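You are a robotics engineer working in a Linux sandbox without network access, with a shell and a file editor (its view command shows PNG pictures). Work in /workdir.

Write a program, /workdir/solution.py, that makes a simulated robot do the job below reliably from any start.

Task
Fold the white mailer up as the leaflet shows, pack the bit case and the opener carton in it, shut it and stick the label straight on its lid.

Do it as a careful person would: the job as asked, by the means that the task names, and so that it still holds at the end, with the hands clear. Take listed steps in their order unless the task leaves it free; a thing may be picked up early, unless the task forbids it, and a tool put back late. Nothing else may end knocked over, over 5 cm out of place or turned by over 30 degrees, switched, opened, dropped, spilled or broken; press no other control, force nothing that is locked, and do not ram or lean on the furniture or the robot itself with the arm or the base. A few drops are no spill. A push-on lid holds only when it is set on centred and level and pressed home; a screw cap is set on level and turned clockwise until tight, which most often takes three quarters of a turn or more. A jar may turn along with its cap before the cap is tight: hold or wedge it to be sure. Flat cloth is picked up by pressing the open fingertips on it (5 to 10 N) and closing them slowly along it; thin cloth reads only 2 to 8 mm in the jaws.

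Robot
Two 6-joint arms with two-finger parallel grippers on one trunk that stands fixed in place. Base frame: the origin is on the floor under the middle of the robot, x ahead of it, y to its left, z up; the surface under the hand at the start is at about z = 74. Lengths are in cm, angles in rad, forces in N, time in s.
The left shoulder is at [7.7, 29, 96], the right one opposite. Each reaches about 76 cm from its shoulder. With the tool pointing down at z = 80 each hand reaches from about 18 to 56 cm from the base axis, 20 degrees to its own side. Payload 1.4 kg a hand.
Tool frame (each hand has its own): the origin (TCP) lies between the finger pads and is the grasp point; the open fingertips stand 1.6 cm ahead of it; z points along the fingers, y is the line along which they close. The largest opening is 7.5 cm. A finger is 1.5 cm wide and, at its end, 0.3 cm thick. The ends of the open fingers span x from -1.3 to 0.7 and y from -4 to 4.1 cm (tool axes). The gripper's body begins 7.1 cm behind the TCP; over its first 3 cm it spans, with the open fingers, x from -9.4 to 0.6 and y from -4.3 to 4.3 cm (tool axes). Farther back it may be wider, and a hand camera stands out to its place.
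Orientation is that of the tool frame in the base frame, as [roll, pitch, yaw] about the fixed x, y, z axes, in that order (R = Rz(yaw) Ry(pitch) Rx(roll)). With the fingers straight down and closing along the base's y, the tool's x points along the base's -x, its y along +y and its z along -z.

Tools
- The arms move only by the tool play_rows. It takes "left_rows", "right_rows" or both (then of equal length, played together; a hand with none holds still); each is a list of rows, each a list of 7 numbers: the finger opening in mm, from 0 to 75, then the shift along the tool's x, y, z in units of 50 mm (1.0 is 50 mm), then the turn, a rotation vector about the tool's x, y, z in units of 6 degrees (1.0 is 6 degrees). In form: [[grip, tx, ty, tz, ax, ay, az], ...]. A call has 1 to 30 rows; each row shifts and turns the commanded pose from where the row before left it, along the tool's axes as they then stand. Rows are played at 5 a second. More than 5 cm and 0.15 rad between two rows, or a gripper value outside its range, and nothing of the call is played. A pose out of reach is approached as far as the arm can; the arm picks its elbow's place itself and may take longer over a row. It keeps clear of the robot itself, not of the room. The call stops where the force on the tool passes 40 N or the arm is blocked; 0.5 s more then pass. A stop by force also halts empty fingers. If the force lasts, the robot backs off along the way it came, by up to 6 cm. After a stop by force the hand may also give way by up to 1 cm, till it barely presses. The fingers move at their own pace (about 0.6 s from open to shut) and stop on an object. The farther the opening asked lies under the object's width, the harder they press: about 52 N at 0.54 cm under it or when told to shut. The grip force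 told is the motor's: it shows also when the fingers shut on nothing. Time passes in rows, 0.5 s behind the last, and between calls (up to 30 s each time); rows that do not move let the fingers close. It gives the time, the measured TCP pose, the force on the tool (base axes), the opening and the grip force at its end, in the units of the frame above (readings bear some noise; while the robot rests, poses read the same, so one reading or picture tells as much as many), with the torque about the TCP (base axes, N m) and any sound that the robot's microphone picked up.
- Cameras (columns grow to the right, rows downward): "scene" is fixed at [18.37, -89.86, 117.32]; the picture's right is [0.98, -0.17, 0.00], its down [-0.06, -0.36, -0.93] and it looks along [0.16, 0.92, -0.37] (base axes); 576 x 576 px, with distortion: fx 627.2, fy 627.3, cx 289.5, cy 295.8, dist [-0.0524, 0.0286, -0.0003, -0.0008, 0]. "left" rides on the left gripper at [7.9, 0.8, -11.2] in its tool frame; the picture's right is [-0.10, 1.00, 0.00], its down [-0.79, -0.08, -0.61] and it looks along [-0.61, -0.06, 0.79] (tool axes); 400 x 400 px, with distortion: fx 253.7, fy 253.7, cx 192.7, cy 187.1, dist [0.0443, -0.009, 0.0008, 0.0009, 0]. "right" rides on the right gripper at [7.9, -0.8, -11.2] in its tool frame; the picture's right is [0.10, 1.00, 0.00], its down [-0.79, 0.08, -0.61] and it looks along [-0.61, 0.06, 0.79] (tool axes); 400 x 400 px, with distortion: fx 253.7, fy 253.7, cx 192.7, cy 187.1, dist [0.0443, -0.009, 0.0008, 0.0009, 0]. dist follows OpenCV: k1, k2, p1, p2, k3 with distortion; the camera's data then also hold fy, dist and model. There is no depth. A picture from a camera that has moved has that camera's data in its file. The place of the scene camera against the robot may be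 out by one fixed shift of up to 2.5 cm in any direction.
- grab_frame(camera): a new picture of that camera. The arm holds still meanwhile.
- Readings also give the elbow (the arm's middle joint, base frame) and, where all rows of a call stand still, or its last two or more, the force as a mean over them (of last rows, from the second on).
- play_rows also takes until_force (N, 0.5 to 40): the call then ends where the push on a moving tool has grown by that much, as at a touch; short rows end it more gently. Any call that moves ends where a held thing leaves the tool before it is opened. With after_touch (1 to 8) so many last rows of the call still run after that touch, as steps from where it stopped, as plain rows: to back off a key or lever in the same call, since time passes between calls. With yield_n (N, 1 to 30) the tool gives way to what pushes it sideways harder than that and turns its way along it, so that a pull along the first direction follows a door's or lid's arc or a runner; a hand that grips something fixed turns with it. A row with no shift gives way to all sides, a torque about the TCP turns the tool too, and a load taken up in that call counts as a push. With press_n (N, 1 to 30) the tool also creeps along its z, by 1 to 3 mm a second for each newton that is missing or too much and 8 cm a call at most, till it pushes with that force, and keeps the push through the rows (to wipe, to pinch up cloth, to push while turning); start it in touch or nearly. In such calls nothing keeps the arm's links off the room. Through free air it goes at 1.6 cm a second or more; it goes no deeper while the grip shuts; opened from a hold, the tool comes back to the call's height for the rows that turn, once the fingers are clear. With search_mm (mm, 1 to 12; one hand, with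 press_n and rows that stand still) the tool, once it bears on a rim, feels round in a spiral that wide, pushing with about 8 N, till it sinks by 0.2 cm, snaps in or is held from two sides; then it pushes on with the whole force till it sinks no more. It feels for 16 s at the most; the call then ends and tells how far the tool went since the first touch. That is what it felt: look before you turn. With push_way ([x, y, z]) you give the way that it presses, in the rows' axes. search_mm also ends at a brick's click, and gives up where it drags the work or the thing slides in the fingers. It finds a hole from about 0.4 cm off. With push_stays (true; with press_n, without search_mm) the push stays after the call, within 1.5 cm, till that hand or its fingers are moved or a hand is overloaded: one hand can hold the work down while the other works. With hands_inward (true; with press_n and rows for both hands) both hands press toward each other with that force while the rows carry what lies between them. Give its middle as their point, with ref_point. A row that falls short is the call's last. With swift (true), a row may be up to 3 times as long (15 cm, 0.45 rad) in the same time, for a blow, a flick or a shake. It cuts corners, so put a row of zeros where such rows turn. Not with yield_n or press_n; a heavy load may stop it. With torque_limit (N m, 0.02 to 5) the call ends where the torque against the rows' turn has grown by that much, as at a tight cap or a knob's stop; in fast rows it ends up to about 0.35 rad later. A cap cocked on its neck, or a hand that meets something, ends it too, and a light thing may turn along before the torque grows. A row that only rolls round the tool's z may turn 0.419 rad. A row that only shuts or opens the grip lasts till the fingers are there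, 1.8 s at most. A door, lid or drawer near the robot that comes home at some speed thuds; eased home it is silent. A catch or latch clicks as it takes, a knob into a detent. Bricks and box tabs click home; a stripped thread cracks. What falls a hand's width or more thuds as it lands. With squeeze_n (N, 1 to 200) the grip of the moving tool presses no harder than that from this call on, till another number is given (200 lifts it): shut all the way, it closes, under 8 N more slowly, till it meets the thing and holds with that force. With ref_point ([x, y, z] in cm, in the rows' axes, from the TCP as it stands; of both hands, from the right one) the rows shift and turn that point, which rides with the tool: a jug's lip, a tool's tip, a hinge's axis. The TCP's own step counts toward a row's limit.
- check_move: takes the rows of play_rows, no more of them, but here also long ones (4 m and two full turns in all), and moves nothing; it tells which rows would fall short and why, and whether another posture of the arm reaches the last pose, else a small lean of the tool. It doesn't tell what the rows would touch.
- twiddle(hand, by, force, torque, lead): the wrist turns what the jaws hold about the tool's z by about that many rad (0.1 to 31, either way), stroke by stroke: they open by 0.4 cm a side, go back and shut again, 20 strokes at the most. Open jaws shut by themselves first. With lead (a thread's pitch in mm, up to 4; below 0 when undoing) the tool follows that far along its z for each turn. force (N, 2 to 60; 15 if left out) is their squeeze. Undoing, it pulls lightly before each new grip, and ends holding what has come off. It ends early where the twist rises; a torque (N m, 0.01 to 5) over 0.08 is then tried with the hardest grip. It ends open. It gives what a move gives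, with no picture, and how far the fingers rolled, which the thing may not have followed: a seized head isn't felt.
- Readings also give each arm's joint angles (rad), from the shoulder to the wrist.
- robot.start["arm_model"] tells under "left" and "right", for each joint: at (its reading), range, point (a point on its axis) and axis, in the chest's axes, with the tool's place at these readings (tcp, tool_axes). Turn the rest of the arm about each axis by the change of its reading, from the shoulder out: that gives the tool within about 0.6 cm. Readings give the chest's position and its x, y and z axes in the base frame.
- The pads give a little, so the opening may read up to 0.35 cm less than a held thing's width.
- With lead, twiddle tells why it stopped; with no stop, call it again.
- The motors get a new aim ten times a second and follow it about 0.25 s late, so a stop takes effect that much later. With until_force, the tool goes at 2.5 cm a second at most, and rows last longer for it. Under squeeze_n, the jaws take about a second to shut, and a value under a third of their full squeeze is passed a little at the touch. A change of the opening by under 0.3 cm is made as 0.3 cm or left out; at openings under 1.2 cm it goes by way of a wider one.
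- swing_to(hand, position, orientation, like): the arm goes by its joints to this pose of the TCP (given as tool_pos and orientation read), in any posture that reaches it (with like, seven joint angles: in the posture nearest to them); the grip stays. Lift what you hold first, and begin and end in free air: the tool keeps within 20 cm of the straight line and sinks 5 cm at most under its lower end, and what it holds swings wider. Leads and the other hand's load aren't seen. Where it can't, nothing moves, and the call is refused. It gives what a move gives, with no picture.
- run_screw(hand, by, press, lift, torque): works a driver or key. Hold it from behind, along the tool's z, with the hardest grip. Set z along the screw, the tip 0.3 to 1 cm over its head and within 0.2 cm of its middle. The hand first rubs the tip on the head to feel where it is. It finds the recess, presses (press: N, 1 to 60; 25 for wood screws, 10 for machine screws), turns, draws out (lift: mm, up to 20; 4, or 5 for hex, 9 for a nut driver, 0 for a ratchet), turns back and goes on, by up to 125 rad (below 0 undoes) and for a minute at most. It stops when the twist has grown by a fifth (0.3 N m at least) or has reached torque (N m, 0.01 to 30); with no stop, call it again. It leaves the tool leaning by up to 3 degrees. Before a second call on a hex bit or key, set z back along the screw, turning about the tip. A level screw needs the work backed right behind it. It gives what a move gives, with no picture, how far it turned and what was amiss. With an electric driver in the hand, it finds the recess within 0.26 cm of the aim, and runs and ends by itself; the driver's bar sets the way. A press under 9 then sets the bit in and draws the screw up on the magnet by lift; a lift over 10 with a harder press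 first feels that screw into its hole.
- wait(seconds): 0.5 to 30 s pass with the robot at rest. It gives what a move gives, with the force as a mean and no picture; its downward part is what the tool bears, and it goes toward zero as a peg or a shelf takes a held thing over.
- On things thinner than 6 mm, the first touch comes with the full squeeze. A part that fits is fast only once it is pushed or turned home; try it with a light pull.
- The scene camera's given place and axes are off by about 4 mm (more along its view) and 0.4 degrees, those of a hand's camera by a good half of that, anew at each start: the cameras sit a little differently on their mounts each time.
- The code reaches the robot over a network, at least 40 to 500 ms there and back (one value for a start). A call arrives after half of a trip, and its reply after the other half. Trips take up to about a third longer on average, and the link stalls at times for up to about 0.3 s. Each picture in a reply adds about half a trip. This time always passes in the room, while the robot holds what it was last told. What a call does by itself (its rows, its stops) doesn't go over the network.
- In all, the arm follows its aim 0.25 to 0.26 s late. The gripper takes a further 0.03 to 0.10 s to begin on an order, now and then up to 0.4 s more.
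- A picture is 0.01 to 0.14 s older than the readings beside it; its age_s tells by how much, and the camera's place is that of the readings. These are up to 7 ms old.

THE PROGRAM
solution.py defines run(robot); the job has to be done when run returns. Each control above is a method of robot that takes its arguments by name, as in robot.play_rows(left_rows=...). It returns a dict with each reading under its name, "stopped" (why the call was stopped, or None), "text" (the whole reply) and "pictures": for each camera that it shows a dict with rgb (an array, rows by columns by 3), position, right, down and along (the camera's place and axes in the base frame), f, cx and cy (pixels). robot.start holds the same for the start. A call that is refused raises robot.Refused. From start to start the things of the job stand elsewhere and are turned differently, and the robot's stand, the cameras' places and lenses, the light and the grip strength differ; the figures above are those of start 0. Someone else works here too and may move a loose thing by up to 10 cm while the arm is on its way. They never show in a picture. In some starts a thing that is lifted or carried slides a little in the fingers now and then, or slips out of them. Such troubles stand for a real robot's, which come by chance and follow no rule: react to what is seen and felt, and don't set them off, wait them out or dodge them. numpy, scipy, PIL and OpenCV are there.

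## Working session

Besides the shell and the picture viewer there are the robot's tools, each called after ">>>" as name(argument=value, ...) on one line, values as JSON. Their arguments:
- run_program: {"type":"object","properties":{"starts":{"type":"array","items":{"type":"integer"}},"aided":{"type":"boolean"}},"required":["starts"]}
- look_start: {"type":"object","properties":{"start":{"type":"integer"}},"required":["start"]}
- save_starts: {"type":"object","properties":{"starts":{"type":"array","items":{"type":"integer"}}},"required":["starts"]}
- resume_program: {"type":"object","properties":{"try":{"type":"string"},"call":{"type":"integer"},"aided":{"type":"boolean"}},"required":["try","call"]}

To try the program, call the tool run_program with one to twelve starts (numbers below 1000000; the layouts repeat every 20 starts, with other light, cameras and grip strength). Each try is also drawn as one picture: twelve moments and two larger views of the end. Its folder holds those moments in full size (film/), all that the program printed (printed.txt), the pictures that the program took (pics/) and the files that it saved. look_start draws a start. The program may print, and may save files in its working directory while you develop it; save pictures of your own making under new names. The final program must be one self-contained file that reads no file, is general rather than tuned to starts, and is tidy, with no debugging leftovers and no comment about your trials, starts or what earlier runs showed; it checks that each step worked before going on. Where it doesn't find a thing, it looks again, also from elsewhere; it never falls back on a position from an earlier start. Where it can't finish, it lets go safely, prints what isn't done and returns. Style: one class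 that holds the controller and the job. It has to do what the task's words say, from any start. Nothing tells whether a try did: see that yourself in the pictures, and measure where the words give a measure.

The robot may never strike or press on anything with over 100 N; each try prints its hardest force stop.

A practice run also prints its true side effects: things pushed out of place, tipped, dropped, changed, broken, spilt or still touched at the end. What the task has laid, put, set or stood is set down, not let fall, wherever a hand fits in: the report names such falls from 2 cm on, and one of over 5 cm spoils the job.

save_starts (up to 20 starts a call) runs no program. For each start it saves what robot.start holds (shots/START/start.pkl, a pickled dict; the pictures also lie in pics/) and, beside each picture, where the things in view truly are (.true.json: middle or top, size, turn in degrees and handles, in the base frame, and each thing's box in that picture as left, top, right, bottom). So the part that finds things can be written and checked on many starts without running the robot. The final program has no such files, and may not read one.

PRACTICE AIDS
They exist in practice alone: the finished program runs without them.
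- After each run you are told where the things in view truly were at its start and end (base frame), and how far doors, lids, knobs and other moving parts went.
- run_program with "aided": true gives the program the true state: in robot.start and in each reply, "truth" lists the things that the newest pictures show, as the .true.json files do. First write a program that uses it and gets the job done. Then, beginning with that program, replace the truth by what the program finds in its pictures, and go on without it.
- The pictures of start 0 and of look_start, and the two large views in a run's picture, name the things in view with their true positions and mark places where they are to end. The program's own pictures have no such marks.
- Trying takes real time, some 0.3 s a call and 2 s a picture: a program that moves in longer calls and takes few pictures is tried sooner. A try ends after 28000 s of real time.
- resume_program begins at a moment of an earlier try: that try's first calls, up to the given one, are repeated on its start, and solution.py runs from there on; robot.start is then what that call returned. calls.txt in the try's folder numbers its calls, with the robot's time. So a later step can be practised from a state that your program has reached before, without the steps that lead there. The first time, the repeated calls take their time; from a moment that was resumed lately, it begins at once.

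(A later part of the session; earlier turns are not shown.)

View /workdir/tmp/p232.png

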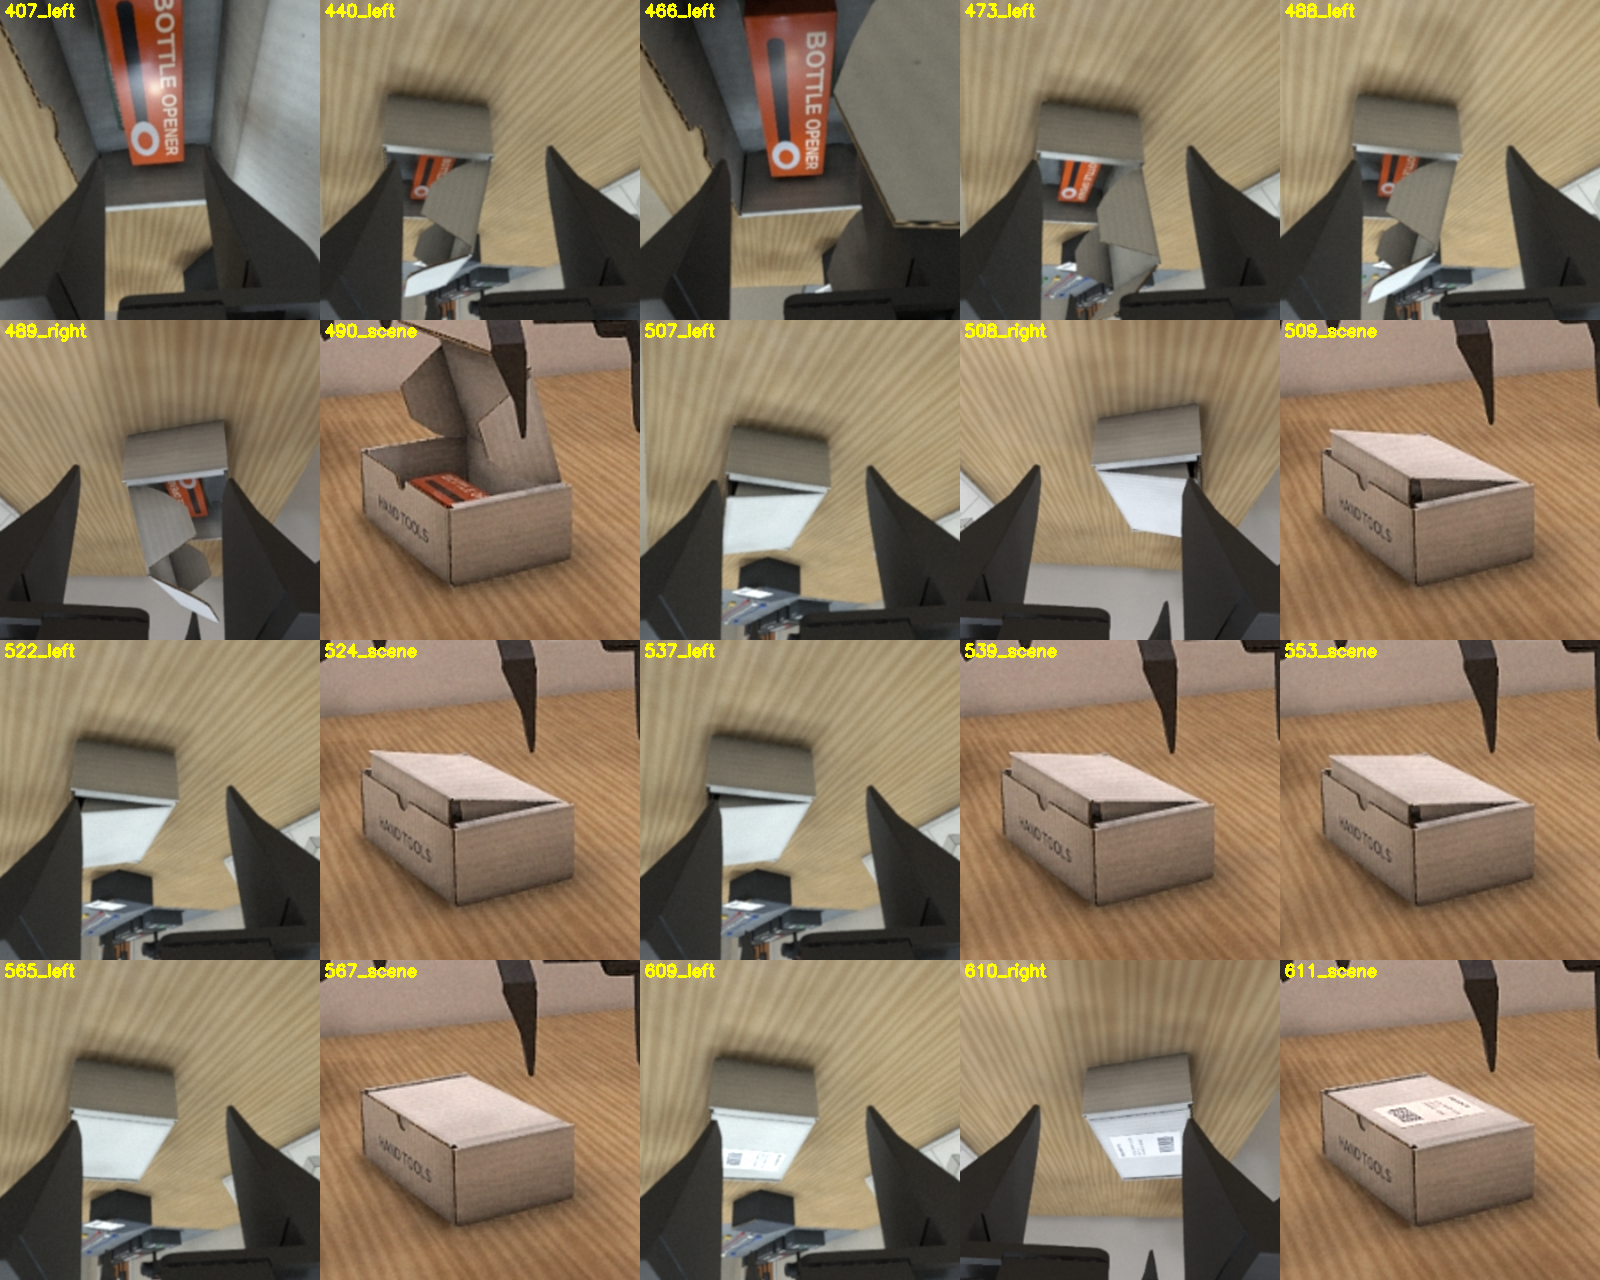

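```bash
cd /workdir && python3 tmp/montage.py 141; for d in runs/138_start*; do echo "## $d"; sed -n '/^== carton /,/^== peel /p' $d/log.txt | grep -o '^[0-9]* \(\[[0-9]*\] \|LOOK \)[a-z_]*:[0-9]*\|o\[[^]]*\]\|off-\?[0-9.]*\|^!!!!.*' | tr '\n' ' ' | sed 's/\([0-9]* \(\[[0-9]*\] \|LOOK \)[a-z_]*:[0-9]* \)*\([0-9]* \(\[[0-9]*\] \|LOOK \)[a-z_]*:[0-9]* \(o\|!\)\)/\n\3/g' | cut -c1-110; echo; done | head -150
```

```text
## runs/138_start132

352 [621] pack:1685 o[ 0.6 -0.2 10.2 -0.9] 
354 [624] set_down:1258 o[ 0.6 -0.1  6.4 -1.9] 
355 [627] set_down:1260 o[ 0.5  0.1  3.3 -1.9] 
363 LOOK stand_box:1667 off0.3 
366 [642] crease_wings:1727 o[ 0.1 -0.   3.1 -1.2] 
369 [655] crease_wings:1731 o[ 0.3 -0.   3.7 -1.8] 
372 [664] crease_wings:1736 o[ 0.3  0.2  3.1 -2.7] 
377 LOOK crease_wings:1740 off0.3 
392 LOOK swing_lid:1766 off0.2 393 [702] lower_lid:1786 394 [706] lower_lid:1789 395 [708] lower_lid:1791 396 

## runs/138_start133

381 [622] pack:1685 o[ 0.5 -0.2 10.2 -0.1] 
383 [624] set_down:1258 o[ 0.4 -0.1  6.4 -0.1] 
384 [627] set_down:1260 o[ 0.4 -0.1  3.3 -0.1] 
392 LOOK stand_box:1667 off-0.3 
398 [654] crease_wings:1731 o[ 0.4 -0.4  3.6 -0.7] 
401 [662] crease_wings:1736 o[ 0.2 -0.2  3.1  0.1] 
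406 LOOK crease_wings:1740 off-0.4 
421 LOOK swing_lid:1766 off-0.4 422 [699] lower_lid:1786 423 [702] lower_lid:1789 424 [704] lower_lid:1791 425

## runs/138_start134

387 [631] pack:1685 o[ 0.5 -0.4 10.1  0.1] 
389 [633] set_down:1258 o[ 0.5 -0.4  6.2  0.1] 
390 [636] set_down:1260 o[ 0.5 -0.4  3.1  1.1] 
398 LOOK stand_box:1667 off-0.4 
401 [650] crease_wings:1727 o[ 0.1 -0.4  3.1 -0.1] 
406 [669] crease_wings:1734 o[ 0.4 -0.5  3.8 -0.4] 
407 [670] crease_wings:1736 o[ 0.1 -0.4  3.1  0.8] 
412 LOOK crease_wings:1740 off-0.5 
427 LOOK swing_lid:1766 off-0.3 
432 [717] lower_lid:1794 o[-0.1 -0.6  3.1  1.3] 433 [718] lower_lid:1799 434 [720] lower_lid:1799 435 [721] lo

## runs/138_start135

381 [589] pack:1685 o[ 0.2 -0.4  9.9 -0.3] 
383 [591] set_down:1258 o[ 0.1 -0.3  6.1 -1.3] 
384 [594] set_down:1260 o[ 0.2 -0.3  3.1 -1.3] 
392 LOOK stand_box:1667 off-0.3 
396 [612] crease_wings:1729 o[-0.1 -0.3  3.2 -1. ] 
400 [627] crease_wings:1734 o[ 0.2 -0.2  3.7 -1.2] 
401 [628] crease_wings:1736 o[-0.1 -0.3  3.1  0.1] 
406 LOOK crease_wings:1740 off-0.3 
421 LOOK swing_lid:1766 off-0.2 422 [663] lower_lid:1786 423 [667] lower_lid:1789 424 [669] lower_lid:1791 425

## runs/138_start136

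398 [595] pack:1685 o[ 0.7  0.  10.  -0.3] 
400 [597] set_down:1258 o[ 0.4 -0.2  6.4 -0.3] 
401 [600] set_down:1260 o[ 0.5 -0.3  3.1 -0.3] 
409 LOOK stand_box:1667 off-0.4 
412 [613] crease_wings:1727 o[-0.1  0.   3.1 -4. ] 
413 [617] crease_wings:1729 o[-0.  -0.1  3.4 -3.1] 
417 [632] crease_wings:1734 o[ 0.2 -0.1  3.9 -4. ] 
418 [633] crease_wings:1736 o[ 0.   0.   3.1 -4.1] 
423 LOOK crease_wings:1740 off-0.1 
438 LOOK swing_lid:1766 off0.0 439 [666] lower_lid:1786 440 [668] lower_lid:1789 441 [671] lower_lid:1791 442 

## runs/138_start137

403 [584] pack:1685 o[ 0.3 -0.3 10.1 -0.3] 
405 [586] set_down:1258 o[ 0.3 -0.3  6.4 -0.3] 
406 [589] set_down:1260 o[ 0.3 -0.3  3.1 -0.3] 
414 LOOK stand_box:1667 off-0.5 
422 [620] crease_wings:1734 o[ 0.4 -0.5  3.5 -0. ] 
423 [621] crease_wings:1736 o[ 0.2 -0.4  3.1 -0.2] 
428 LOOK crease_wings:1740 off-0.4 
443 LOOK swing_lid:1766 off-0.2 
451 [668] lower_lid:1799 o[-0.  -0.6  3.1  1.2] 452 [668] lower_lid:1799 453 [669] lower_lid:1799 454 [672] lo

## runs/138_start138

375 [600] pack:1685 o[ 0.3 -0.2 10.1 -0.9] 
377 [602] set_down:1258 o[ 0.2 -0.1  6.3 -0.9] 
378 [605] set_down:1260 o[ 0.2 -0.1  3.1 -0.9] 
386 LOOK stand_box:1667 off-0.1 
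390 [623] crease_wings:1729 o[ 0.3 -0.1  3.7 -0.3] 
394 [638] crease_wings:1734 o[ 0.6 -0.1  4.2 -0. ] 
395 [639] crease_wings:1736 o[ 0.4 -0.1  3.1 -0.6] 
400 LOOK crease_wings:1740 off-0.0 
415 LOOK swing_lid:1766 off0.4 
422 [688] lower_lid:1799 o[ 0.1  0.1  3.1 -0.8] 423 [689] lower_lid:1799 424 [690] lower_lid:1799 425 [691] lo

## runs/138_start139

372 [692] pack:1685 o[ 0.4 -0.2 10.1  0.1] 
374 [694] set_down:1258 o[ 0.4 -0.2  6.2 -0.9] 
375 [697] set_down:1260 o[ 0.4 -0.3  3.1 -0.9] 
383 LOOK stand_box:1667 off-0.3 
386 [714] crease_wings:1727 o[-0.2 -0.5  3.1 -2.3] 
389 [727] crease_wings:1731 o[ 0.   2.   3.2 -1.9] 
397 LOOK crease_wings:1740 off1.9 
412 LOOK swing_lid:1766 off2.1 !!!! FAIL fold the wings the opener carton has slid under a wing ['fold_wings:1
419 LOOK review:1967 off2.1 
429 [800] swing_lid:1761 o[-0.4  1.8  3.1 -0.6] 
434 LOOK swing_lid:1766 off1.8 
440 [821] centre_carton:1711 o[0.  0.1 3.1 2.2] 
446 LOOK centre_carton:1715 off0.2 
461 LOOK swing_lid:1766 off0.5 462 [863] lower_lid:1786 463 [866] lower_lid:1789 464 [869] lower_lid:1791 465 

## runs/138_start141

431 [680] pack:1685 o[ 0.3 -0.3  9.5 -0.4] 
433 [682] set_down:1258 o[ 0.3 -0.1  5.6 -1.4] 
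434 [684] set_down:1260 o[ 0.4 -0.2  3.1 -1.4] 
442 LOOK stand_box:1667 off-0.4 
446 [703] crease_wings:1729 o[ 0.2 -0.5  3.5 -0.3] 
450 [718] crease_wings:1734 o[ 0.5 -0.5  4.   0.2] 
451 [720] crease_wings:1736 o[ 0.2 -0.5  3.1  0. ] 
456 LOOK crease_wings:1740 off-0.6 
471 LOOK swing_lid:1766 off-0.5 472 [756] lower_lid:1786 473 [760] lower_lid:1789 474 [762] lower_lid:1791 475

## runs/138_start147

380 [624] pack:1685 o[ 0.3 -0.4  9.9 -0.3] 
382 [626] set_down:1258 o[-0.  -0.2  6.1 -0.3] 
383 [628] set_down:1260 o[ 0.1 -0.3  3.1 -0.3] 
391 LOOK stand_box:1667 off-0.3 
394 [643] crease_wings:1727 o[-0.3 -0.2  3.1 -0.9] 
397 [655] crease_wings:1731 o[-0.2 -0.3  3.4 -1.7] 
399 [662] crease_wings:1734 o[-0.1 -0.3  3.7 -1.7] 
400 [664] crease_wings:1736 o[-0.2 -0.2  3.1 -1.4] 
405 LOOK crease_wings:1740 off-0.2 
420 LOOK swing_lid:1766 off0.0 
430 [717] lower_lid:1799 o[-0.6 -0.3  3.1 -1.7] 431 [720] lower_lid:1801 432 [723] shut:1811 433 [729] shut:18

## runs/138_start148

415 [749] pack:1685 o[ 0.2 -0.8  9.9 -0.9] 
417 [752] set_down:1258 o[ 0.  -0.6  6.3  0.1] 
418 [755] set_down:1260 o[ 0.  -0.6  3.1  0.1] 
426 LOOK stand_box:1667 off-0.8 
429 [770] crease_wings:1727 o[-0.3 -0.5  3.1  0.2] 
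432 [783] crease_wings:1731 o[-0.2 -0.5  3.5  0. ] 
434 [791] crease_wings:1734 o[ 0.1 -0.4  4.1 -0.1] 
435 [792] crease_wings:1736 o[-0.2 -0.5  3.1  0. ] 
440 LOOK crease_wings:1740 off-0.5 
455 LOOK swing_lid:1766 off-0.5 
464 [850] lower_lid:1799 o[-0.5 -0.4  3.1  0.4] 465 [851] lower_lid:1799 466 [854] lower_lid:1801 467 [857] sh

## runs/138_start160

386 [571] pack:1685 o[ 0.5 -0.4 10.2 -0.5] 
388 [573] set_down:1258 o[ 0.4 -0.3  6.4 -0.5] 
389 [576] set_down:1260 o[ 0.4 -0.3  3.2  0.5] 
397 LOOK stand_box:1667 off-0.5 
400 [588] crease_wings:1727 o[ 0.  -0.4  3.1  1.2] 
```

```bash
cd /workdir && sed -n 176,236p solution.py; sed -n 339,380p solution.py; sed -n 846,871p solution.py; sed -n '/def let_go/,/def attempt/p' solution.py
```

```text
    pivot, lean = vec(35, 0, TABLE), rotation(errors[21:24] + (0.0065 * SIDE[hand], -0.017, 0))
    return lean @ (tcp - pivot) + pivot + trim + errors[18:21], lean @ axes


# ---------------------------------------------------------------- the mailer

CARD = 0.26
FLOOR_X, WALL, LID = 5.4, 6.32, 10.43
LID_TOP = WALL + CARD / 2
SIZES = {'bit case': vec(10, 4.8, 1.9), 'opener carton': vec(12.8, 4.2, 1.8), 'label': vec(8, 5.8, 0)}
LEVELS = {'bit case': CARD, 'opener carton': CARD + SIZES['bit case'][2]}    # the carton lies on the case
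PACKING_PLACE = vec(0.3, -0.25, 0)
LABEL_HEIGHT, LABEL_SLANT = 7.5, 27    # how high the label lies on its feeder, and how steeply it is laid down
LABEL_PLACE = vec(0, -1.75, LID_TOP)


def mailer_panels():
    """For each panel of the flat blank: its parent, a point and the direction of its crease, its outline."""
    def whole(half):
        return np.array(half + [(x, -y) for x, y in half[::-1]])

    panels = {
        'floor': (None, None, None, whole([(-5.4, 9.33), (5.4, 9.33)])),
        'front': ('floor', vec(-5.4, 0, 0), EY, whole([(-11.6, 9), (-5.4, 9)])),
        'back': ('floor', vec(5.4, 0, 0), -EY, whole([(5.4, 9), (11.72, 9)])),
        'lid': ('back', vec(11.72, 0, 0), -EY, whole([(11.72, 8.15), (22.15, 8.15)])),
        'tuck': ('lid', vec(22.15, 0, 0), -EY,
                 whole([(22.15, 7.75), (25.6, 7.75), (26.7, 7.45), (27.55, 6.6), (27.85, 5.5)]))}
    flaps = {
        'front ear': ('front', [(-11.45, 9), (-11.35, 11.3), (-9.95, 13.75), (-6.1, 13.75), (-5.75, 13.4),
                                (-5.75, 9)]),
        'back ear': ('back', [(5.75, 9), (5.75, 13.4), (6.1, 13.75), (9.95, 13.75), (11.4, 11.4), (11.55, 9)]),
        'wing': ('lid', [(12.05, 8.15), (12.05, 9), (12.35, 9.9), (13.1, 11), (14.4, 12.2), (16.5, 13.5),
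                         (19.6, 13.5), (21.55, 8.15)]),
        'outer': ('floor', [(-5.55, 9.33), (-5.55, 15.65), (5.55, 15.65), (5.55, 9.33)]),
        'top': ('{} outer', [(-5.2, 15.65), (-5.2, 16.32), (5.2, 16.32), (5.2, 15.65)]),
        'inner': ('{} top', [(-5.2, 16.32), (-4.85, 22.25), (4.85, 22.25), (5.2, 16.32)])}
    for hand, side in SIDE.items():
        for name, (parent, outline) in flaps.items():
            panels[f'{hand} {name}'] = (parent.format(hand), vec(0, side * outline[0][1], 0), side * EX,
                                        np.array(outline)[::side] * (1, side))
    return panels


PANELS = mailer_panels()


def panel_poses(folds):
    """For each panel, the turn and shift that take it from the flat blank to the given folds."""
    poses = {'floor': (np.eye(3), ORIGIN)}
    for name, (parent, point, direction, _) in PANELS.items():
        if parent:
            turn, shift = poses[parent]
            fold, crease = rotation(direction * np.radians(folds.get(name, 0))), point + EZ * CARD / 2
            poses[name] = turn @ fold, turn @ (crease - fold @ crease) + shift
    return poses


# ---------------------------------------------------------------- ways round the mailer

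def tool(yaw=0, pitch=0, roll=0):
def tuck_pinch(back, lid, tuck, radius=2.2, y=-3.5):
    """The right hand's pinch on the tuck flap."""
    point = lid_crease(back) + LID * slope(lid) + radius * slope(lid + tuck) + y * EY
    return point, rot_y(90 - lid - tuck) @ tool(90, 46)


def wing_pinch(hand, back, lid, wing, depth=1.8, aside=0, along=5.3):
    """A pinch on the hand's own lid wing."""
    side = SIDE[hand]
    point = lid_crease(back) + along * slope(lid) + depth * sin(wing) * slope(lid + 90)
    point[1] = side * (8.15 + aside + depth * cos(wing))
    return point, rot_y(-lid) @ rot_x(side * (wing - 90)) @ tool(0, -3)


def wing_clamp(hand, back, lid, y, over, grip=None):
    """The way and the grip with one finger behind the lid and one on its wing, `over` above the lid."""
    side, skew = SIDE[hand], np.interp(lid, [80, 115], [12, 0])
    if grip is None:
        grip = 10 * ((8.15 - y) * sin(skew) + (over + 0.2) * cos(skew))
    finger = lid_crease(back) + 4.8 * slope(lid) + over * slope(lid + 90) + side * y * EY
    across = cos(skew) * slope(lid + 90) - side * sin(skew) * EY
    return (finger - grip / 20 * across, rot_y(90 - lid) @ rot_z(side * skew) @ tool(-90 * side, 73)), grip


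def lid_push(back, lid, force=0, off=0.6):
    """The left fingertips on the outside of the lid."""
    point = lid_crease(back) + 8 * slope(lid) - off * slope(lid + 90) + 1.2 * EY
    return pushing((point, tool(-90, 45)), force)


def tuck_push(back, lid, tuck, radius=3.8):
    """The right fingertips on the outside of the tuck flap."""
    angle = lid + tuck
    off = np.interp(angle, [180, 250], [0.6, 0.45])
    point = lid_crease(back) + LID * slope(lid) + radius * slope(angle) - off * slope(angle + 90) - 1.2 * EY
    return point, rot_y(-np.interp(angle, [190, 240], [0, 15])) @ tool(90, 45)


def lid_touch(hand, x, y=0, z=0, force=0):
    """The fingertips on the shut lid, this far from the middle of the label's place."""
    return pushing((LABEL_PLACE + (x, y, z + 0.4), tool(-90 * SIDE[hand], 46)), force)

CLOSE_STATIONS = [((0, 12, 7), -100, 25, -20), ((14, 17, 10), -105, -10, 0), ((12, 9, 10), -110, 40, 5),
                  ((-8, 21, 20), -60, 40, 20), ((7, 10, 6), -30, 50, 15), ((6, 15, 9), 20, 65, -5),
                  ((7, 7, 10), 25, 45, -60), ((-10, 7, 11), 5, -10, -45)]
LOOKOUT = ((-1, 21, 15), -70, 25, 0)
OTHER_LOOKOUTS = ((-3, 20, 21), -55, 5, 0), ((2, 27, 19), -70, 20, 0)
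PARKED = ((-3, 36, 18), -60, 30, 0)

# Where the mailer is put for the walls and the left side, for the right side, for the tuck flap and for the rest.
FIRST_PLACE, SECOND_PLACE, TUCK_PLACE, LAST_PLACE = vec(39, 3, 8), vec(38, 16.5, 0), vec(37, 3, 0), vec(39, 9, 7)

# Grip force for what is packed, in the order of packing, and where along the label the fingertips take it.
ITEMS = {'bit case': 20, 'opener carton': 10}
LABEL_GRIP = -2.5

# Outer wall, wall top, inner wall, front ear and back ear of a side whose tabs are in their slots.
LOCKED_SIDE = (90, 79, 100, 89, 89)

WING_DOUBTS = {'left wing': (2, 15, 30)}
WINGS_DOUBTS = {'lid': range(-30, 46, 15), 'left wing': (10, 40, 65, 95), 'right wing': (10, 40, 65, 95)}
LID_DOUBTS = {'lid': range(10, 95, 12), 'tuck': (45, 60, 88)}


def side_doubts(hand):
    return {f'{hand} outer': (0, 16, 33, 50, 90), f'{hand} top': (0, 15, 38, 81), f'{hand} inner': (0, 30, 70, 98)}


    def let_go(self):
        """Put back what is being carried and take both hands off the work."""
        if self.carried:
            name, axes, _ = self.carried
            self.carry([shifted(self.tip(LEFT), z=10 - self.tip(LEFT)[0][2])], self.box)
            self.carry(self.swing(LEFT, (10 * EZ, axes), self.items[name]), self.items[name])
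            self.set_down(self.items[name], 0)
        for hand in HANDS:
            self.back_out(hand)

    def attempt(self, name, *actions):
```

```bash
cd /workdir && python3 - <<'E'
import os,re
calls=[l.split() for l in open('runs/141_start232/calls.txt') if l.split() and l.split()[0].isdigit()]
g=[c for c in calls if c[-1]=='grab_frame']
p=sorted(f[:-4] for f in os.listdir('runs/141_start232/pics') if f.endswith('png') and not f.startswith('000'))
print(len(g),len(p))
print(' '.join(f'{a}={c[0]}' for a,c in list(zip(p[::-1],g[::-1]))[::-1][-66:]))
E
cat > solution.py <<'E'
def run(robot):
    seen={}
    for c in ('left','right','scene'):
        for t in robot.grab_frame(camera=c).get('truth') or []: seen[t['name']]=t
    for k,t in seen.items():
        if any(w in k for w in ('wing','lid','tuck','carton','case','back wall')) or k=='white mailer':
            print(k,t.get('centre'),t.get('yaw'),t.get('tilt'),t.get('now'))
E
```

```text
178 178
401_left=368 407_left=373 410_left=376 411_right=377 412_scene=378 425_left=390 426_right=391 427_scene=392 440_left=405 441_right=406 442_scene=407 446_left=411 447_right=412 448_scene=413 461_left=426 462_right=427 463_scene=428 466_left=431 473_left=438 474_right=439 475_scene=440 488_left=453 489_right=454 490_scene=455 507_left=471 508_right=472 509_scene=473 514_left=478 515_right=479 516_scene=480 522_left=486 523_right=487 524_scene=488 529_left=493 530_right=494 531_scene=495 537_left=501 538_right=502 539_scene=503 543_left=507 544_right=508 545_scene=509 551_left=515 552_right=516 553_scene=517 557_left=521 558_right=522 559_scene=523 565_left=529 566_right=530 567_scene=531 569_right=533 571_right=535 576_right=540 579_left=543 581_left=545 582_right=546 583_scene=547 594_left=558 596_left=560 597_right=561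 598_scene=562 609_left=573 610_right=574 611_scene=575 613_left=577
```

View /workdir/tmp/montage_141.png

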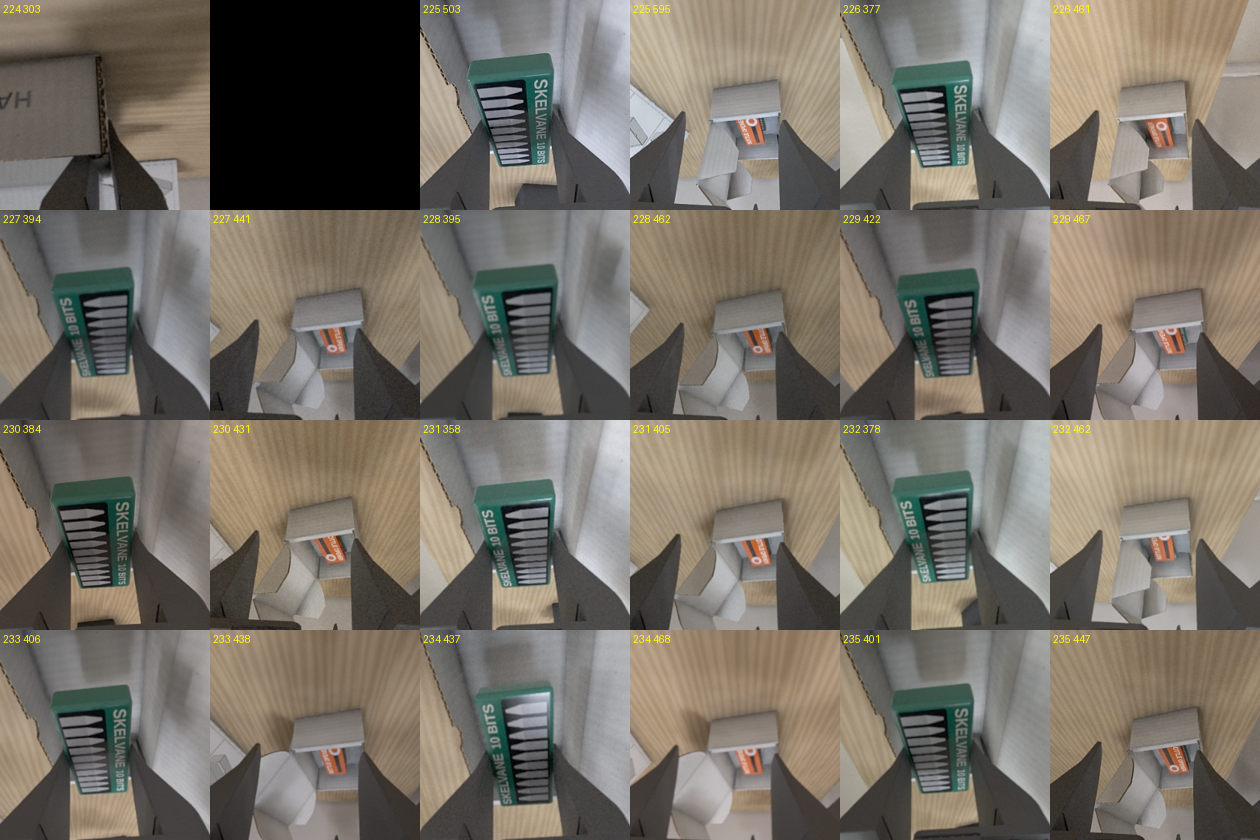

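>>> resume_program(try="141_start232", call=455, aided=true)

```text
start 232: the program ran to its end; ended at 679 s after 3 calls; force stops 0; side effects: none; picture: runs/142_start232/film.png
truly, at the start (base frame, cm): white mailer middle [38.8, 7.4, 74.1], turned -66.0 degrees; bit case middle [44.0, 38.1, 74.9], turned -105.0 degrees; white mailer inside top [39.2, 7.6, 74.3], turned -66.0 degrees; opener carton middle [55.4, 41.9, 74.9], turned 43.0 degrees; label middle [48.9, -24.9, 81.5], turned -109.0 degrees; white mailer front wall middle [31.1, 3.9, 74.1], turned to 0.0 degrees (shut 90.0, open 0.0); white mailer right front ear middle [35.9, -6.4, 74.1], turned to -0.0 degrees (shut 90.0, open 0.0); white mailer right outer wall middle [44.0, -4.0, 74.1], turned to -0.0 degrees (shut 90.0, open 0.0); white mailer left wall top middle [32.3, 22.0, 74.1], turned to 0.0 degrees (shut 90.0, open 0.0); white mailer left inner wall middle [30.9, 25.1, 74.1], turned to 0.0 degrees (shut 90.0, open 0.0); white mailer left outer wall middle [33.7, 18.8, 74.1], turned to -0.0 degrees (shut 90.0, open 0.0); white mailer left front ear middle [26.5, 14.3, 74.1], turned to -0.0 degrees (shut 90.0, open 0.0); white mailer right wall top middle [45.4, -7.2, 74.1], turned to 0.0 degrees (shut 90.0, open 0.0); white mailer left back ear middle [41.8, 21.2, 74.1], turned to 0.0 degrees (shut 90.0, open 0.0); white mailer right inner wall middle [46.8, -10.3, 74.1], turned to 0.0 degrees (shut 90.0, open 0.0); white mailer left lid wing middle [50.0, 24.0, 74.1], turned to 0.0 degrees (shut 90.0, open 0.0)
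truly, at the end (base frame, cm): white mailer middle [40.1, 10.3, 74.1], turned -82.0 degrees; bit case middle [39.8, 13.6, 75.2], turned 102.0 degrees; opener carton middle [40.1, 10.0, 77.1], turned -82.0 degrees; label middle [48.9, -24.9, 81.5], turned -109.0 degrees; white mailer left lid wing middle [40.6, 18.4, 84.9], turned to 97.2 degrees (shut 90.0, open 0.0); white mailer right lid wing middle [42.8, 2.7, 84.9], turned to 96.4 degrees (shut 90.0, open 0.0); white mailer left wall top middle [38.9, 19.3, 80.5], turned to 77.1 degrees (shut 90.0, open 0.0); white mailer right wall top middle [41.4, 1.4, 80.5], turned to 80.0 degrees (shut 90.0, open 0.0); white mailer left outer wall middle [38.9, 19.6, 77.3], turned to 89.7 degrees (shut 90.0, open 0.0); white mailer left inner wall middle [39.0, 18.9, 77.5], turned to 102.1 degrees (shut 90.0, open 0.0); white mailer right outer wall middle [41.4, 1.1, 77.3], turned to 89.6 degrees (shut 90.0, open 0.0); white mailer right inner wall middle [41.3, 1.8, 77.5], turned to 99.2 degrees (shut 90.0, open 0.0); white mailer tuck flap middle [39.9, 10.3, 91.7], turned to 48.8 degrees (shut 90.0, open 0.0); white mailer lid middle [43.9, 10.8, 85.5], turned to 15.2 degrees (shut 90.0, open 0.0); label feeder middle [53.0, -26.3, 77.7], turned -109.0 degrees; white mailer front wall middle [34.7, 9.6, 77.3], turned to 89.2 degrees (shut 90.0, open 0.0)
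truly, parts that move: white mailer front wall turns from 90 (shut) to 0 (open) degrees: 0 at the start, -0.1 to 157.6 on the way, 89.2 at the end; white mailer right front ear turns from 90 (shut) to 0 (open) degrees: -0 at the start, -66.9 to 150.3 on the way, 89.5 at the end; white mailer right outer wall turns from 90 (shut) to 0 (open) degrees: -0 at the start, -0 to 90.4 on the way, 89.6 at the end; white mailer left wall top turns from 90 (shut) to 0 (open) degrees: 0 at the start, 0 to 80.3 on the way, 77.1 at the end; white mailer left inner wall turns from 90 (shut) to 0 (open) degrees: 0 at the start, 0 to 118.8 on the way, 102.1 at the end; white mailer left outer wall turns from 90 (shut) to 0 (open) degrees: -0 at the start, -0 to 90.4 on the way, 89.7 at the end; white mailer left front ear turns from 90 (shut) to 0 (open) degrees: -0 at the start, -66.9 to 146.2 on the way, 89.5 at the end; white mailer right wall top turns from 90 (shut) to 0 (open) degrees: 0 at the start, 0 to 89.6 on the way, 80 at the end
white mailer [40.1, 10.3, 74.1] -82.0 0 None
bit case [39.8, 13.6, 75.2] 102.0 0 None
opener carton [40.1, 10.0, 77.1] -82.0 0 None
white mailer left lid wing [40.6, 18.4, 84.9] None None 97.2
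white mailer right lid wing [42.8, 2.7, 84.9] None None 96.4
white mailer tuck flap [39.9, 10.3, 91.7] None None 48.8
white mailer lid [43.9, 10.8, 85.5] None None 15.2
```

>>> resume_program(try="141_start232", call=473, aided=true)

```text
start 232: the program ran to its end; ended at 715 s after 3 calls; force stops 0; side effects: none; picture: runs/143_start232/film.png
truly, at the start (base frame, cm): white mailer middle [38.8, 7.4, 74.1], turned -66.0 degrees; bit case middle [44.0, 38.1, 74.9], turned -105.0 degrees; white mailer inside top [39.2, 7.6, 74.3], turned -66.0 degrees; opener carton middle [55.4, 41.9, 74.9], turned 43.0 degrees; label middle [48.9, -24.9, 81.5], turned -109.0 degrees; white mailer front wall middle [31.1, 3.9, 74.1], turned to 0.0 degrees (shut 90.0, open 0.0); white mailer right front ear middle [35.9, -6.4, 74.1], turned to -0.0 degrees (shut 90.0, open 0.0); white mailer right outer wall middle [44.0, -4.0, 74.1], turned to -0.0 degrees (shut 90.0, open 0.0); white mailer left wall top middle [32.3, 22.0, 74.1], turned to 0.0 degrees (shut 90.0, open 0.0); white mailer left inner wall middle [30.9, 25.1, 74.1], turned to 0.0 degrees (shut 90.0, open 0.0); white mailer left outer wall middle [33.7, 18.8, 74.1], turned to -0.0 degrees (shut 90.0, open 0.0); white mailer left front ear middle [26.5, 14.3, 74.1], turned to -0.0 degrees (shut 90.0, open 0.0); white mailer right wall top middle [45.4, -7.2, 74.1], turned to 0.0 degrees (shut 90.0, open 0.0); white mailer left back ear middle [41.8, 21.2, 74.1], turned to 0.0 degrees (shut 90.0, open 0.0); white mailer right inner wall middle [46.8, -10.3, 74.1], turned to 0.0 degrees (shut 90.0, open 0.0); white mailer left lid wing middle [50.0, 24.0, 74.1], turned to 0.0 degrees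 (shut 90.0, open 0.0)
truly, at the end (base frame, cm): white mailer middle [40.3, 10.3, 74.1], turned -81.0 degrees; opener carton middle [40.2, 9.9, 77.1], turned -81.0 degrees; label middle [48.9, -24.9, 81.5], turned -109.0 degrees; white mailer right wall top middle [41.7, 1.4, 80.5], turned to 80.0 degrees (shut 90.0, open 0.0); white mailer left wall top middle [38.9, 19.2, 80.5], turned to 77.1 degrees (shut 90.0, open 0.0); white mailer right lid wing middle [41.1, 2.4, 79.3], turned to 96.3 degrees (shut 90.0, open 0.0); white mailer right outer wall middle [41.7, 1.1, 77.3], turned to 89.6 degrees (shut 90.0, open 0.0); white mailer left lid wing middle [38.7, 18.0, 79.3], turned to 99.9 degrees (shut 90.0, open 0.0); white mailer left outer wall middle [38.8, 19.6, 77.3], turned to 89.7 degrees (shut 90.0, open 0.0); label feeder middle [53.0, -26.3, 77.7], turned -109.0 degrees; white mailer lid middle [40.4, 10.3, 81.5], turned to 76.9 degrees (shut 90.0, open 0.0); white mailer tuck flap middle [35.3, 9.5, 79.8], turned to 100.2 degrees (shut 90.0, open 0.0); white mailer front wall middle [34.9, 9.5, 77.3], turned to 89.2 degrees (shut 90.0, open 0.0)
truly, parts that move: white mailer front wall turns from 90 (shut) to 0 (open) degrees: 0 at the start, 0 to 89.2 on the way, 89.2 at the end; white mailer right front ear turns from 90 (shut) to 0 (open) degrees: -0 at the start, -0 to -0 on the way, -0 at the end; white mailer right outer wall turns from 90 (shut) to 0 (open) degrees: -0 at the start, -0 to 89.6 on the way, 89.6 at the end; white mailer left wall top turns from 90 (shut) to 0 (open) degrees: 0 at the start, 0 to 77.1 on the way, 77.1 at the end; white mailer left inner wall turns from 90 (shut) to 0 (open) degrees: 0 at the start, 0 to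 102.1 on the way, 102.1 at the end; white mailer left outer wall turns from 90 (shut) to 0 (open) degrees: -0 at the start, -0 to 89.7 on the way, 89.7 at the end; white mailer left front ear turns from 90 (shut) to 0 (open) degrees: -0 at the start, -0 to -0 on the way, -0 at the end; white mailer right wall top turns from 90 (shut) to 0 (open) degrees: 0 at the start, 0 to 80 on the way, 80 at the end
white mailer [40.3, 10.3, 74.1] -81.0 0 None
bit case [39.8, 13.5, 75.2] 102.0 0 None
opener carton [40.2, 9.9, 77.1] -81.0 0 None
white mailer right lid wing [41.1, 2.4, 79.3] None None 96.3
white mailer left lid wing [38.7, 18.0, 79.3] None None 99.9
white mailer lid [40.4, 10.3, 81.5] None None 76.9
white mailer tuck flap [35.3, 9.5, 79.8] None None 100.2
white mailer back wall [45.5, 11.2, 77.3] None None 91.2
```

>>> resume_program(try="141_start232", call=392, aided=true)

```text
start 232: the program ran to its end; ended at 583 s after 3 calls; force stops 0; side effects: none; picture: runs/144_start232/film.png
truly, at the start (base frame, cm): white mailer middle [38.8, 7.4, 74.1], turned -66.0 degrees; bit case middle [44.0, 38.1, 74.9], turned -105.0 degrees; white mailer inside top [39.2, 7.6, 74.3], turned -66.0 degrees; opener carton middle [55.4, 41.9, 74.9], turned 43.0 degrees; label middle [48.9, -24.9, 81.5], turned -109.0 degrees; white mailer front wall middle [31.1, 3.9, 74.1], turned to 0.0 degrees (shut 90.0, open 0.0); white mailer right front ear middle [35.9, -6.4, 74.1], turned to -0.0 degrees (shut 90.0, open 0.0); white mailer right outer wall middle [44.0, -4.0, 74.1], turned to -0.0 degrees (shut 90.0, open 0.0); white mailer left wall top middle [32.3, 22.0, 74.1], turned to 0.0 degrees (shut 90.0, open 0.0); white mailer left inner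 wall middle [30.9, 25.1, 74.1], turned to 0.0 degrees (shut 90.0, open 0.0); white mailer left outer wall middle [33.7, 18.8, 74.1], turned to -0.0 degrees (shut 90.0, open 0.0); white mailer left front ear middle [26.5, 14.3, 74.1], turned to -0.0 degrees (shut 90.0, open 0.0); white mailer right wall top middle [45.4, -7.2, 74.1], turned to 0.0 degrees (shut 90.0, open 0.0); white mailer left back ear middle [41.8, 21.2, 74.1], turned to 0.0 degrees (shut 90.0, open 0.0); white mailer right inner wall middle [46.8, -10.3, 74.1], turned to 0.0 degrees (shut 90.0, open 0.0); white mailer left lid wing middle [50.0, 24.0, 74.1], turned to 0.0 degrees (shut 90.0, open 0.0)
truly, at the end (base frame, cm): white mailer middle [39.2, 9.2, 74.1], turned -81.0 degrees; bit case middle [39.0, 9.3, 75.2], turned 98.0 degrees; opener carton middle [39.6, 8.8, 77.1], turned -81.0 degrees; label middle [48.9, -24.9, 81.5], turned -109.0 degrees; white mailer left lid wing middle [45.0, 19.5, 85.9], turned to 61.2 degrees (shut 90.0, open 0.0); white mailer left wall top middle [37.9, 18.1, 80.5], turned to 78.0 degrees (shut 90.0, open 0.0); white mailer right lid wing middle [47.8, 1.3, 86.0], turned to 65.7 degrees (shut 90.0, open 0.0); white mailer right wall top middle [40.6, 0.3, 80.5], turned to 80.1 degrees (shut 90.0, open 0.0); white mailer left outer wall middle [37.8, 18.4, 77.3], turned to 89.7 degrees (shut 90.0, open 0.0); white mailer right outer wall middle [40.7, 0.0, 77.3], turned to 89.6 degrees (shut 90.0, open 0.0); white mailer left inner wall middle [37.9, 17.7, 77.5], turned to 101.2 degrees (shut 90.0, open 0.0); white mailer left back ear middle [41.2, 18.6, 77.4], turned to 89.4 degrees (shut 90.0, open 0.0); white mailer right inner wall middle [40.6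, 0.7, 77.5], turned to 99.1 degrees (shut 90.0, open 0.0); white mailer right back ear middle [44.0, 0.8, 77.4], turned to 89.4 degrees (shut 90.0, open 0.0); label feeder middle [53.0, -26.3, 77.7], turned -109.0 degrees; white mailer tuck flap middle [49.7, 10.8, 91.7], turned to 58.5 degrees (shut 90.0, open 0.0)
truly, parts that move: white mailer front wall turns from 90 (shut) to 0 (open) degrees: 0 at the start, -0.1 to 157.6 on the way, 89.2 at the end; white mailer right front ear turns from 90 (shut) to 0 (open) degrees: -0 at the start, -66.9 to 150.3 on the way, 89.5 at the end; white mailer right outer wall turns from 90 (shut) to 0 (open) degrees: -0 at the start, -0 to 90.4 on the way, 89.6 at the end; white mailer left wall top turns from 90 (shut) to 0 (open) degrees: 0 at the start, 0 to 80.3 on the way, 78 at the end; white mailer left inner wall turns from 90 (shut) to 0 (open) degrees: 0 at the start, 0 to 118.8 on the way, 101.2 at the end; white mailer left outer wall turns from 90 (shut) to 0 (open) degrees: -0 at the start, -0 to 90.4 on the way, 89.7 at the end; white mailer left front ear turns from 90 (shut) to 0 (open) degrees: -0 at the start, -66.9 to 146.2 on the way, 89.5 at the end; white mailer right wall top turns from 90 (shut) to 0 (open) degrees: 0 at the start, 0 to 89.6 on the way, 80.1 at the end
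white mailer [39.2, 9.2, 74.1] -81.0 0 None
bit case [39.0, 9.3, 75.2] 98.0 0 None
opener carton [39.6, 8.8, 77.1] -81.0 0 None
white mailer left lid wing [45.0, 19.5, 85.9] None None 61.2
white mailer right lid wing [47.8, 1.3, 86.0] None None 65.7
white mailer tuck flap [49.7, 10.8, 91.7] None None 58.5
```

>>> resume_program(try="141_start232", call=407, aided=true)

```text
start 232: the program ran to its end; ended at 608 s after 3 calls; force stops 0; side effects: none; picture: runs/145_start232/film.png
truly, at the start (base frame, cm): white mailer middle [38.8, 7.4, 74.1], turned -66.0 degrees; bit case middle [44.0, 38.1, 74.9], turned -105.0 degrees; white mailer inside top [39.2, 7.6, 74.3], turned -66.0 degrees; opener carton middle [55.4, 41.9, 74.9], turned 43.0 degrees; label middle [48.9, -24.9, 81.5], turned -109.0 degrees; white mailer front wall middle [31.1, 3.9, 74.1], turned to 0.0 degrees (shut 90.0, open 0.0); white mailer right front ear middle [35.9, -6.4, 74.1], turned to -0.0 degrees (shut 90.0, open 0.0); white mailer right outer wall middle [44.0, -4.0, 74.1], turned to -0.0 degrees (shut 90.0, open 0.0); white mailer left wall top middle [32.3, 22.0, 74.1], turned to 0.0 degrees (shut 90.0, open 0.0); white mailer left inner wall middle [30.9, 25.1, 74.1], turned to 0.0 degrees (shut 90.0, open 0.0); white mailer left outer wall middle [33.7, 18.8, 74.1], turned to -0.0 degrees (shut 90.0, open 0.0); white mailer left front ear middle [26.5, 14.3, 74.1], turned to -0.0 degrees (shut 90.0, open 0.0); white mailer right wall top middle [45.4, -7.2, 74.1], turned to 0.0 degrees (shut 90.0, open 0.0); white mailer left back ear middle [41.8, 21.2, 74.1], turned to 0.0 degrees (shut 90.0, open 0.0); white mailer right inner wall middle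 [46.8, -10.3, 74.1], turned to 0.0 degrees (shut 90.0, open 0.0); white mailer left lid wing middle [50.0, 24.0, 74.1], turned to 0.0 degrees (shut 90.0, open 0.0)
truly, at the end (base frame, cm): white mailer middle [38.7, 9.4, 74.1], turned -80.0 degrees; bit case middle [38.4, 12.8, 75.2], turned 102.0 degrees; opener carton middle [39.0, 8.1, 77.1], turned -83.0 degrees; label middle [48.9, -24.9, 81.5], turned -109.0 degrees; white mailer left lid wing middle [39.3, 17.6, 84.9], turned to 95.3 degrees (shut 90.0, open 0.0); white mailer right lid wing middle [42.0, 1.9, 84.9], turned to 95.2 degrees (shut 90.0, open 0.0); white mailer left wall top middle [37.1, 18.3, 80.5], turned to 77.2 degrees (shut 90.0, open 0.0); white mailer right wall top middle [40.2, 0.5, 80.5], turned to 80.0 degrees (shut 90.0, open 0.0); white mailer left outer wall middle [37.1, 18.6, 77.3], turned to 89.7 degrees (shut 90.0, open 0.0); white mailer right outer wall middle [40.2, 0.2, 77.3], turned to 89.6 degrees (shut 90.0, open 0.0); white mailer left inner wall middle [37.2, 17.9, 77.5], turned to 102.0 degrees (shut 90.0, open 0.0); white mailer left back ear middle [40.2, 18.8, 77.2], turned to 89.5 degrees (shut 90.0, open 0.0); white mailer right inner wall middle [40.1, 0.9, 77.5], turned to 99.2 degrees (shut 90.0, open 0.0); white mailer tuck flap middle [38.9, 9.5, 91.4], turned to 58.4 degrees (shut 90.0, open 0.0); label feeder middle [53.0, -26.3, 77.7], turned -109.0 degrees; white mailer lid middle [42.9, 10.2, 85.5], turned to 16.9 degrees (shut 90.0, open 0.0)
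truly, parts that move: white mailer front wall turns from 90 (shut) to 0 (open) degrees: 0 at the start, 0 to 0 on the way, 0 at the end; white mailer right front ear turns from 90 (shut) to 0 (open) degrees: -0 at the start, -0 to -0 on the way, -0 at the end; white mailer right outer wall turns from 90 (shut) to 0 (open) degrees: -0 at the start, -0 to 89.6 on the way, 89.6 at the end; white mailer left wall top turns from 90 (shut) to 0 (open) degrees: 0 at the start, 0 to 78 on the way, 77.2 at the end; white mailer left inner wall turns from 90 (shut) to 0 (open) degrees: 0 at the start, 0 to 102 on the way, 102 at the end; white mailer left outer wall turns from 90 (shut) to 0 (open) degrees: -0 at the start, -0 to 89.7 on the way, 89.7 at the end; white mailer left front ear turns from 90 (shut) to 0 (open) degrees: -0 at the start, -0 to -0 on the way, -0 at the end; white mailer right wall top turns from 90 (shut) to 0 (open) degrees: 0 at the start, 0 to 80.1 on the way, 80 at the end
white mailer [38.7, 9.4, 74.1] -80.0 0 None
bit case [38.4, 12.8, 75.2] 102.0 0 None
opener carton [39.0, 8.1, 77.1] -83.0 0 None
white mailer left lid wing [39.3, 17.6, 84.9] None None 95.3
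white mailer right lid wing [42.0, 1.9, 84.9] None None 95.2
white mailer tuck flap [38.9, 9.5, 91.4] None None 58.4
white mailer lid [42.9, 10.2, 85.5] None None 16.9
```

```bash
cd /workdir && cp solution.py dev/probe_truth.py && cp dev/final_140.py solution.py
```

```text
(no output)
```

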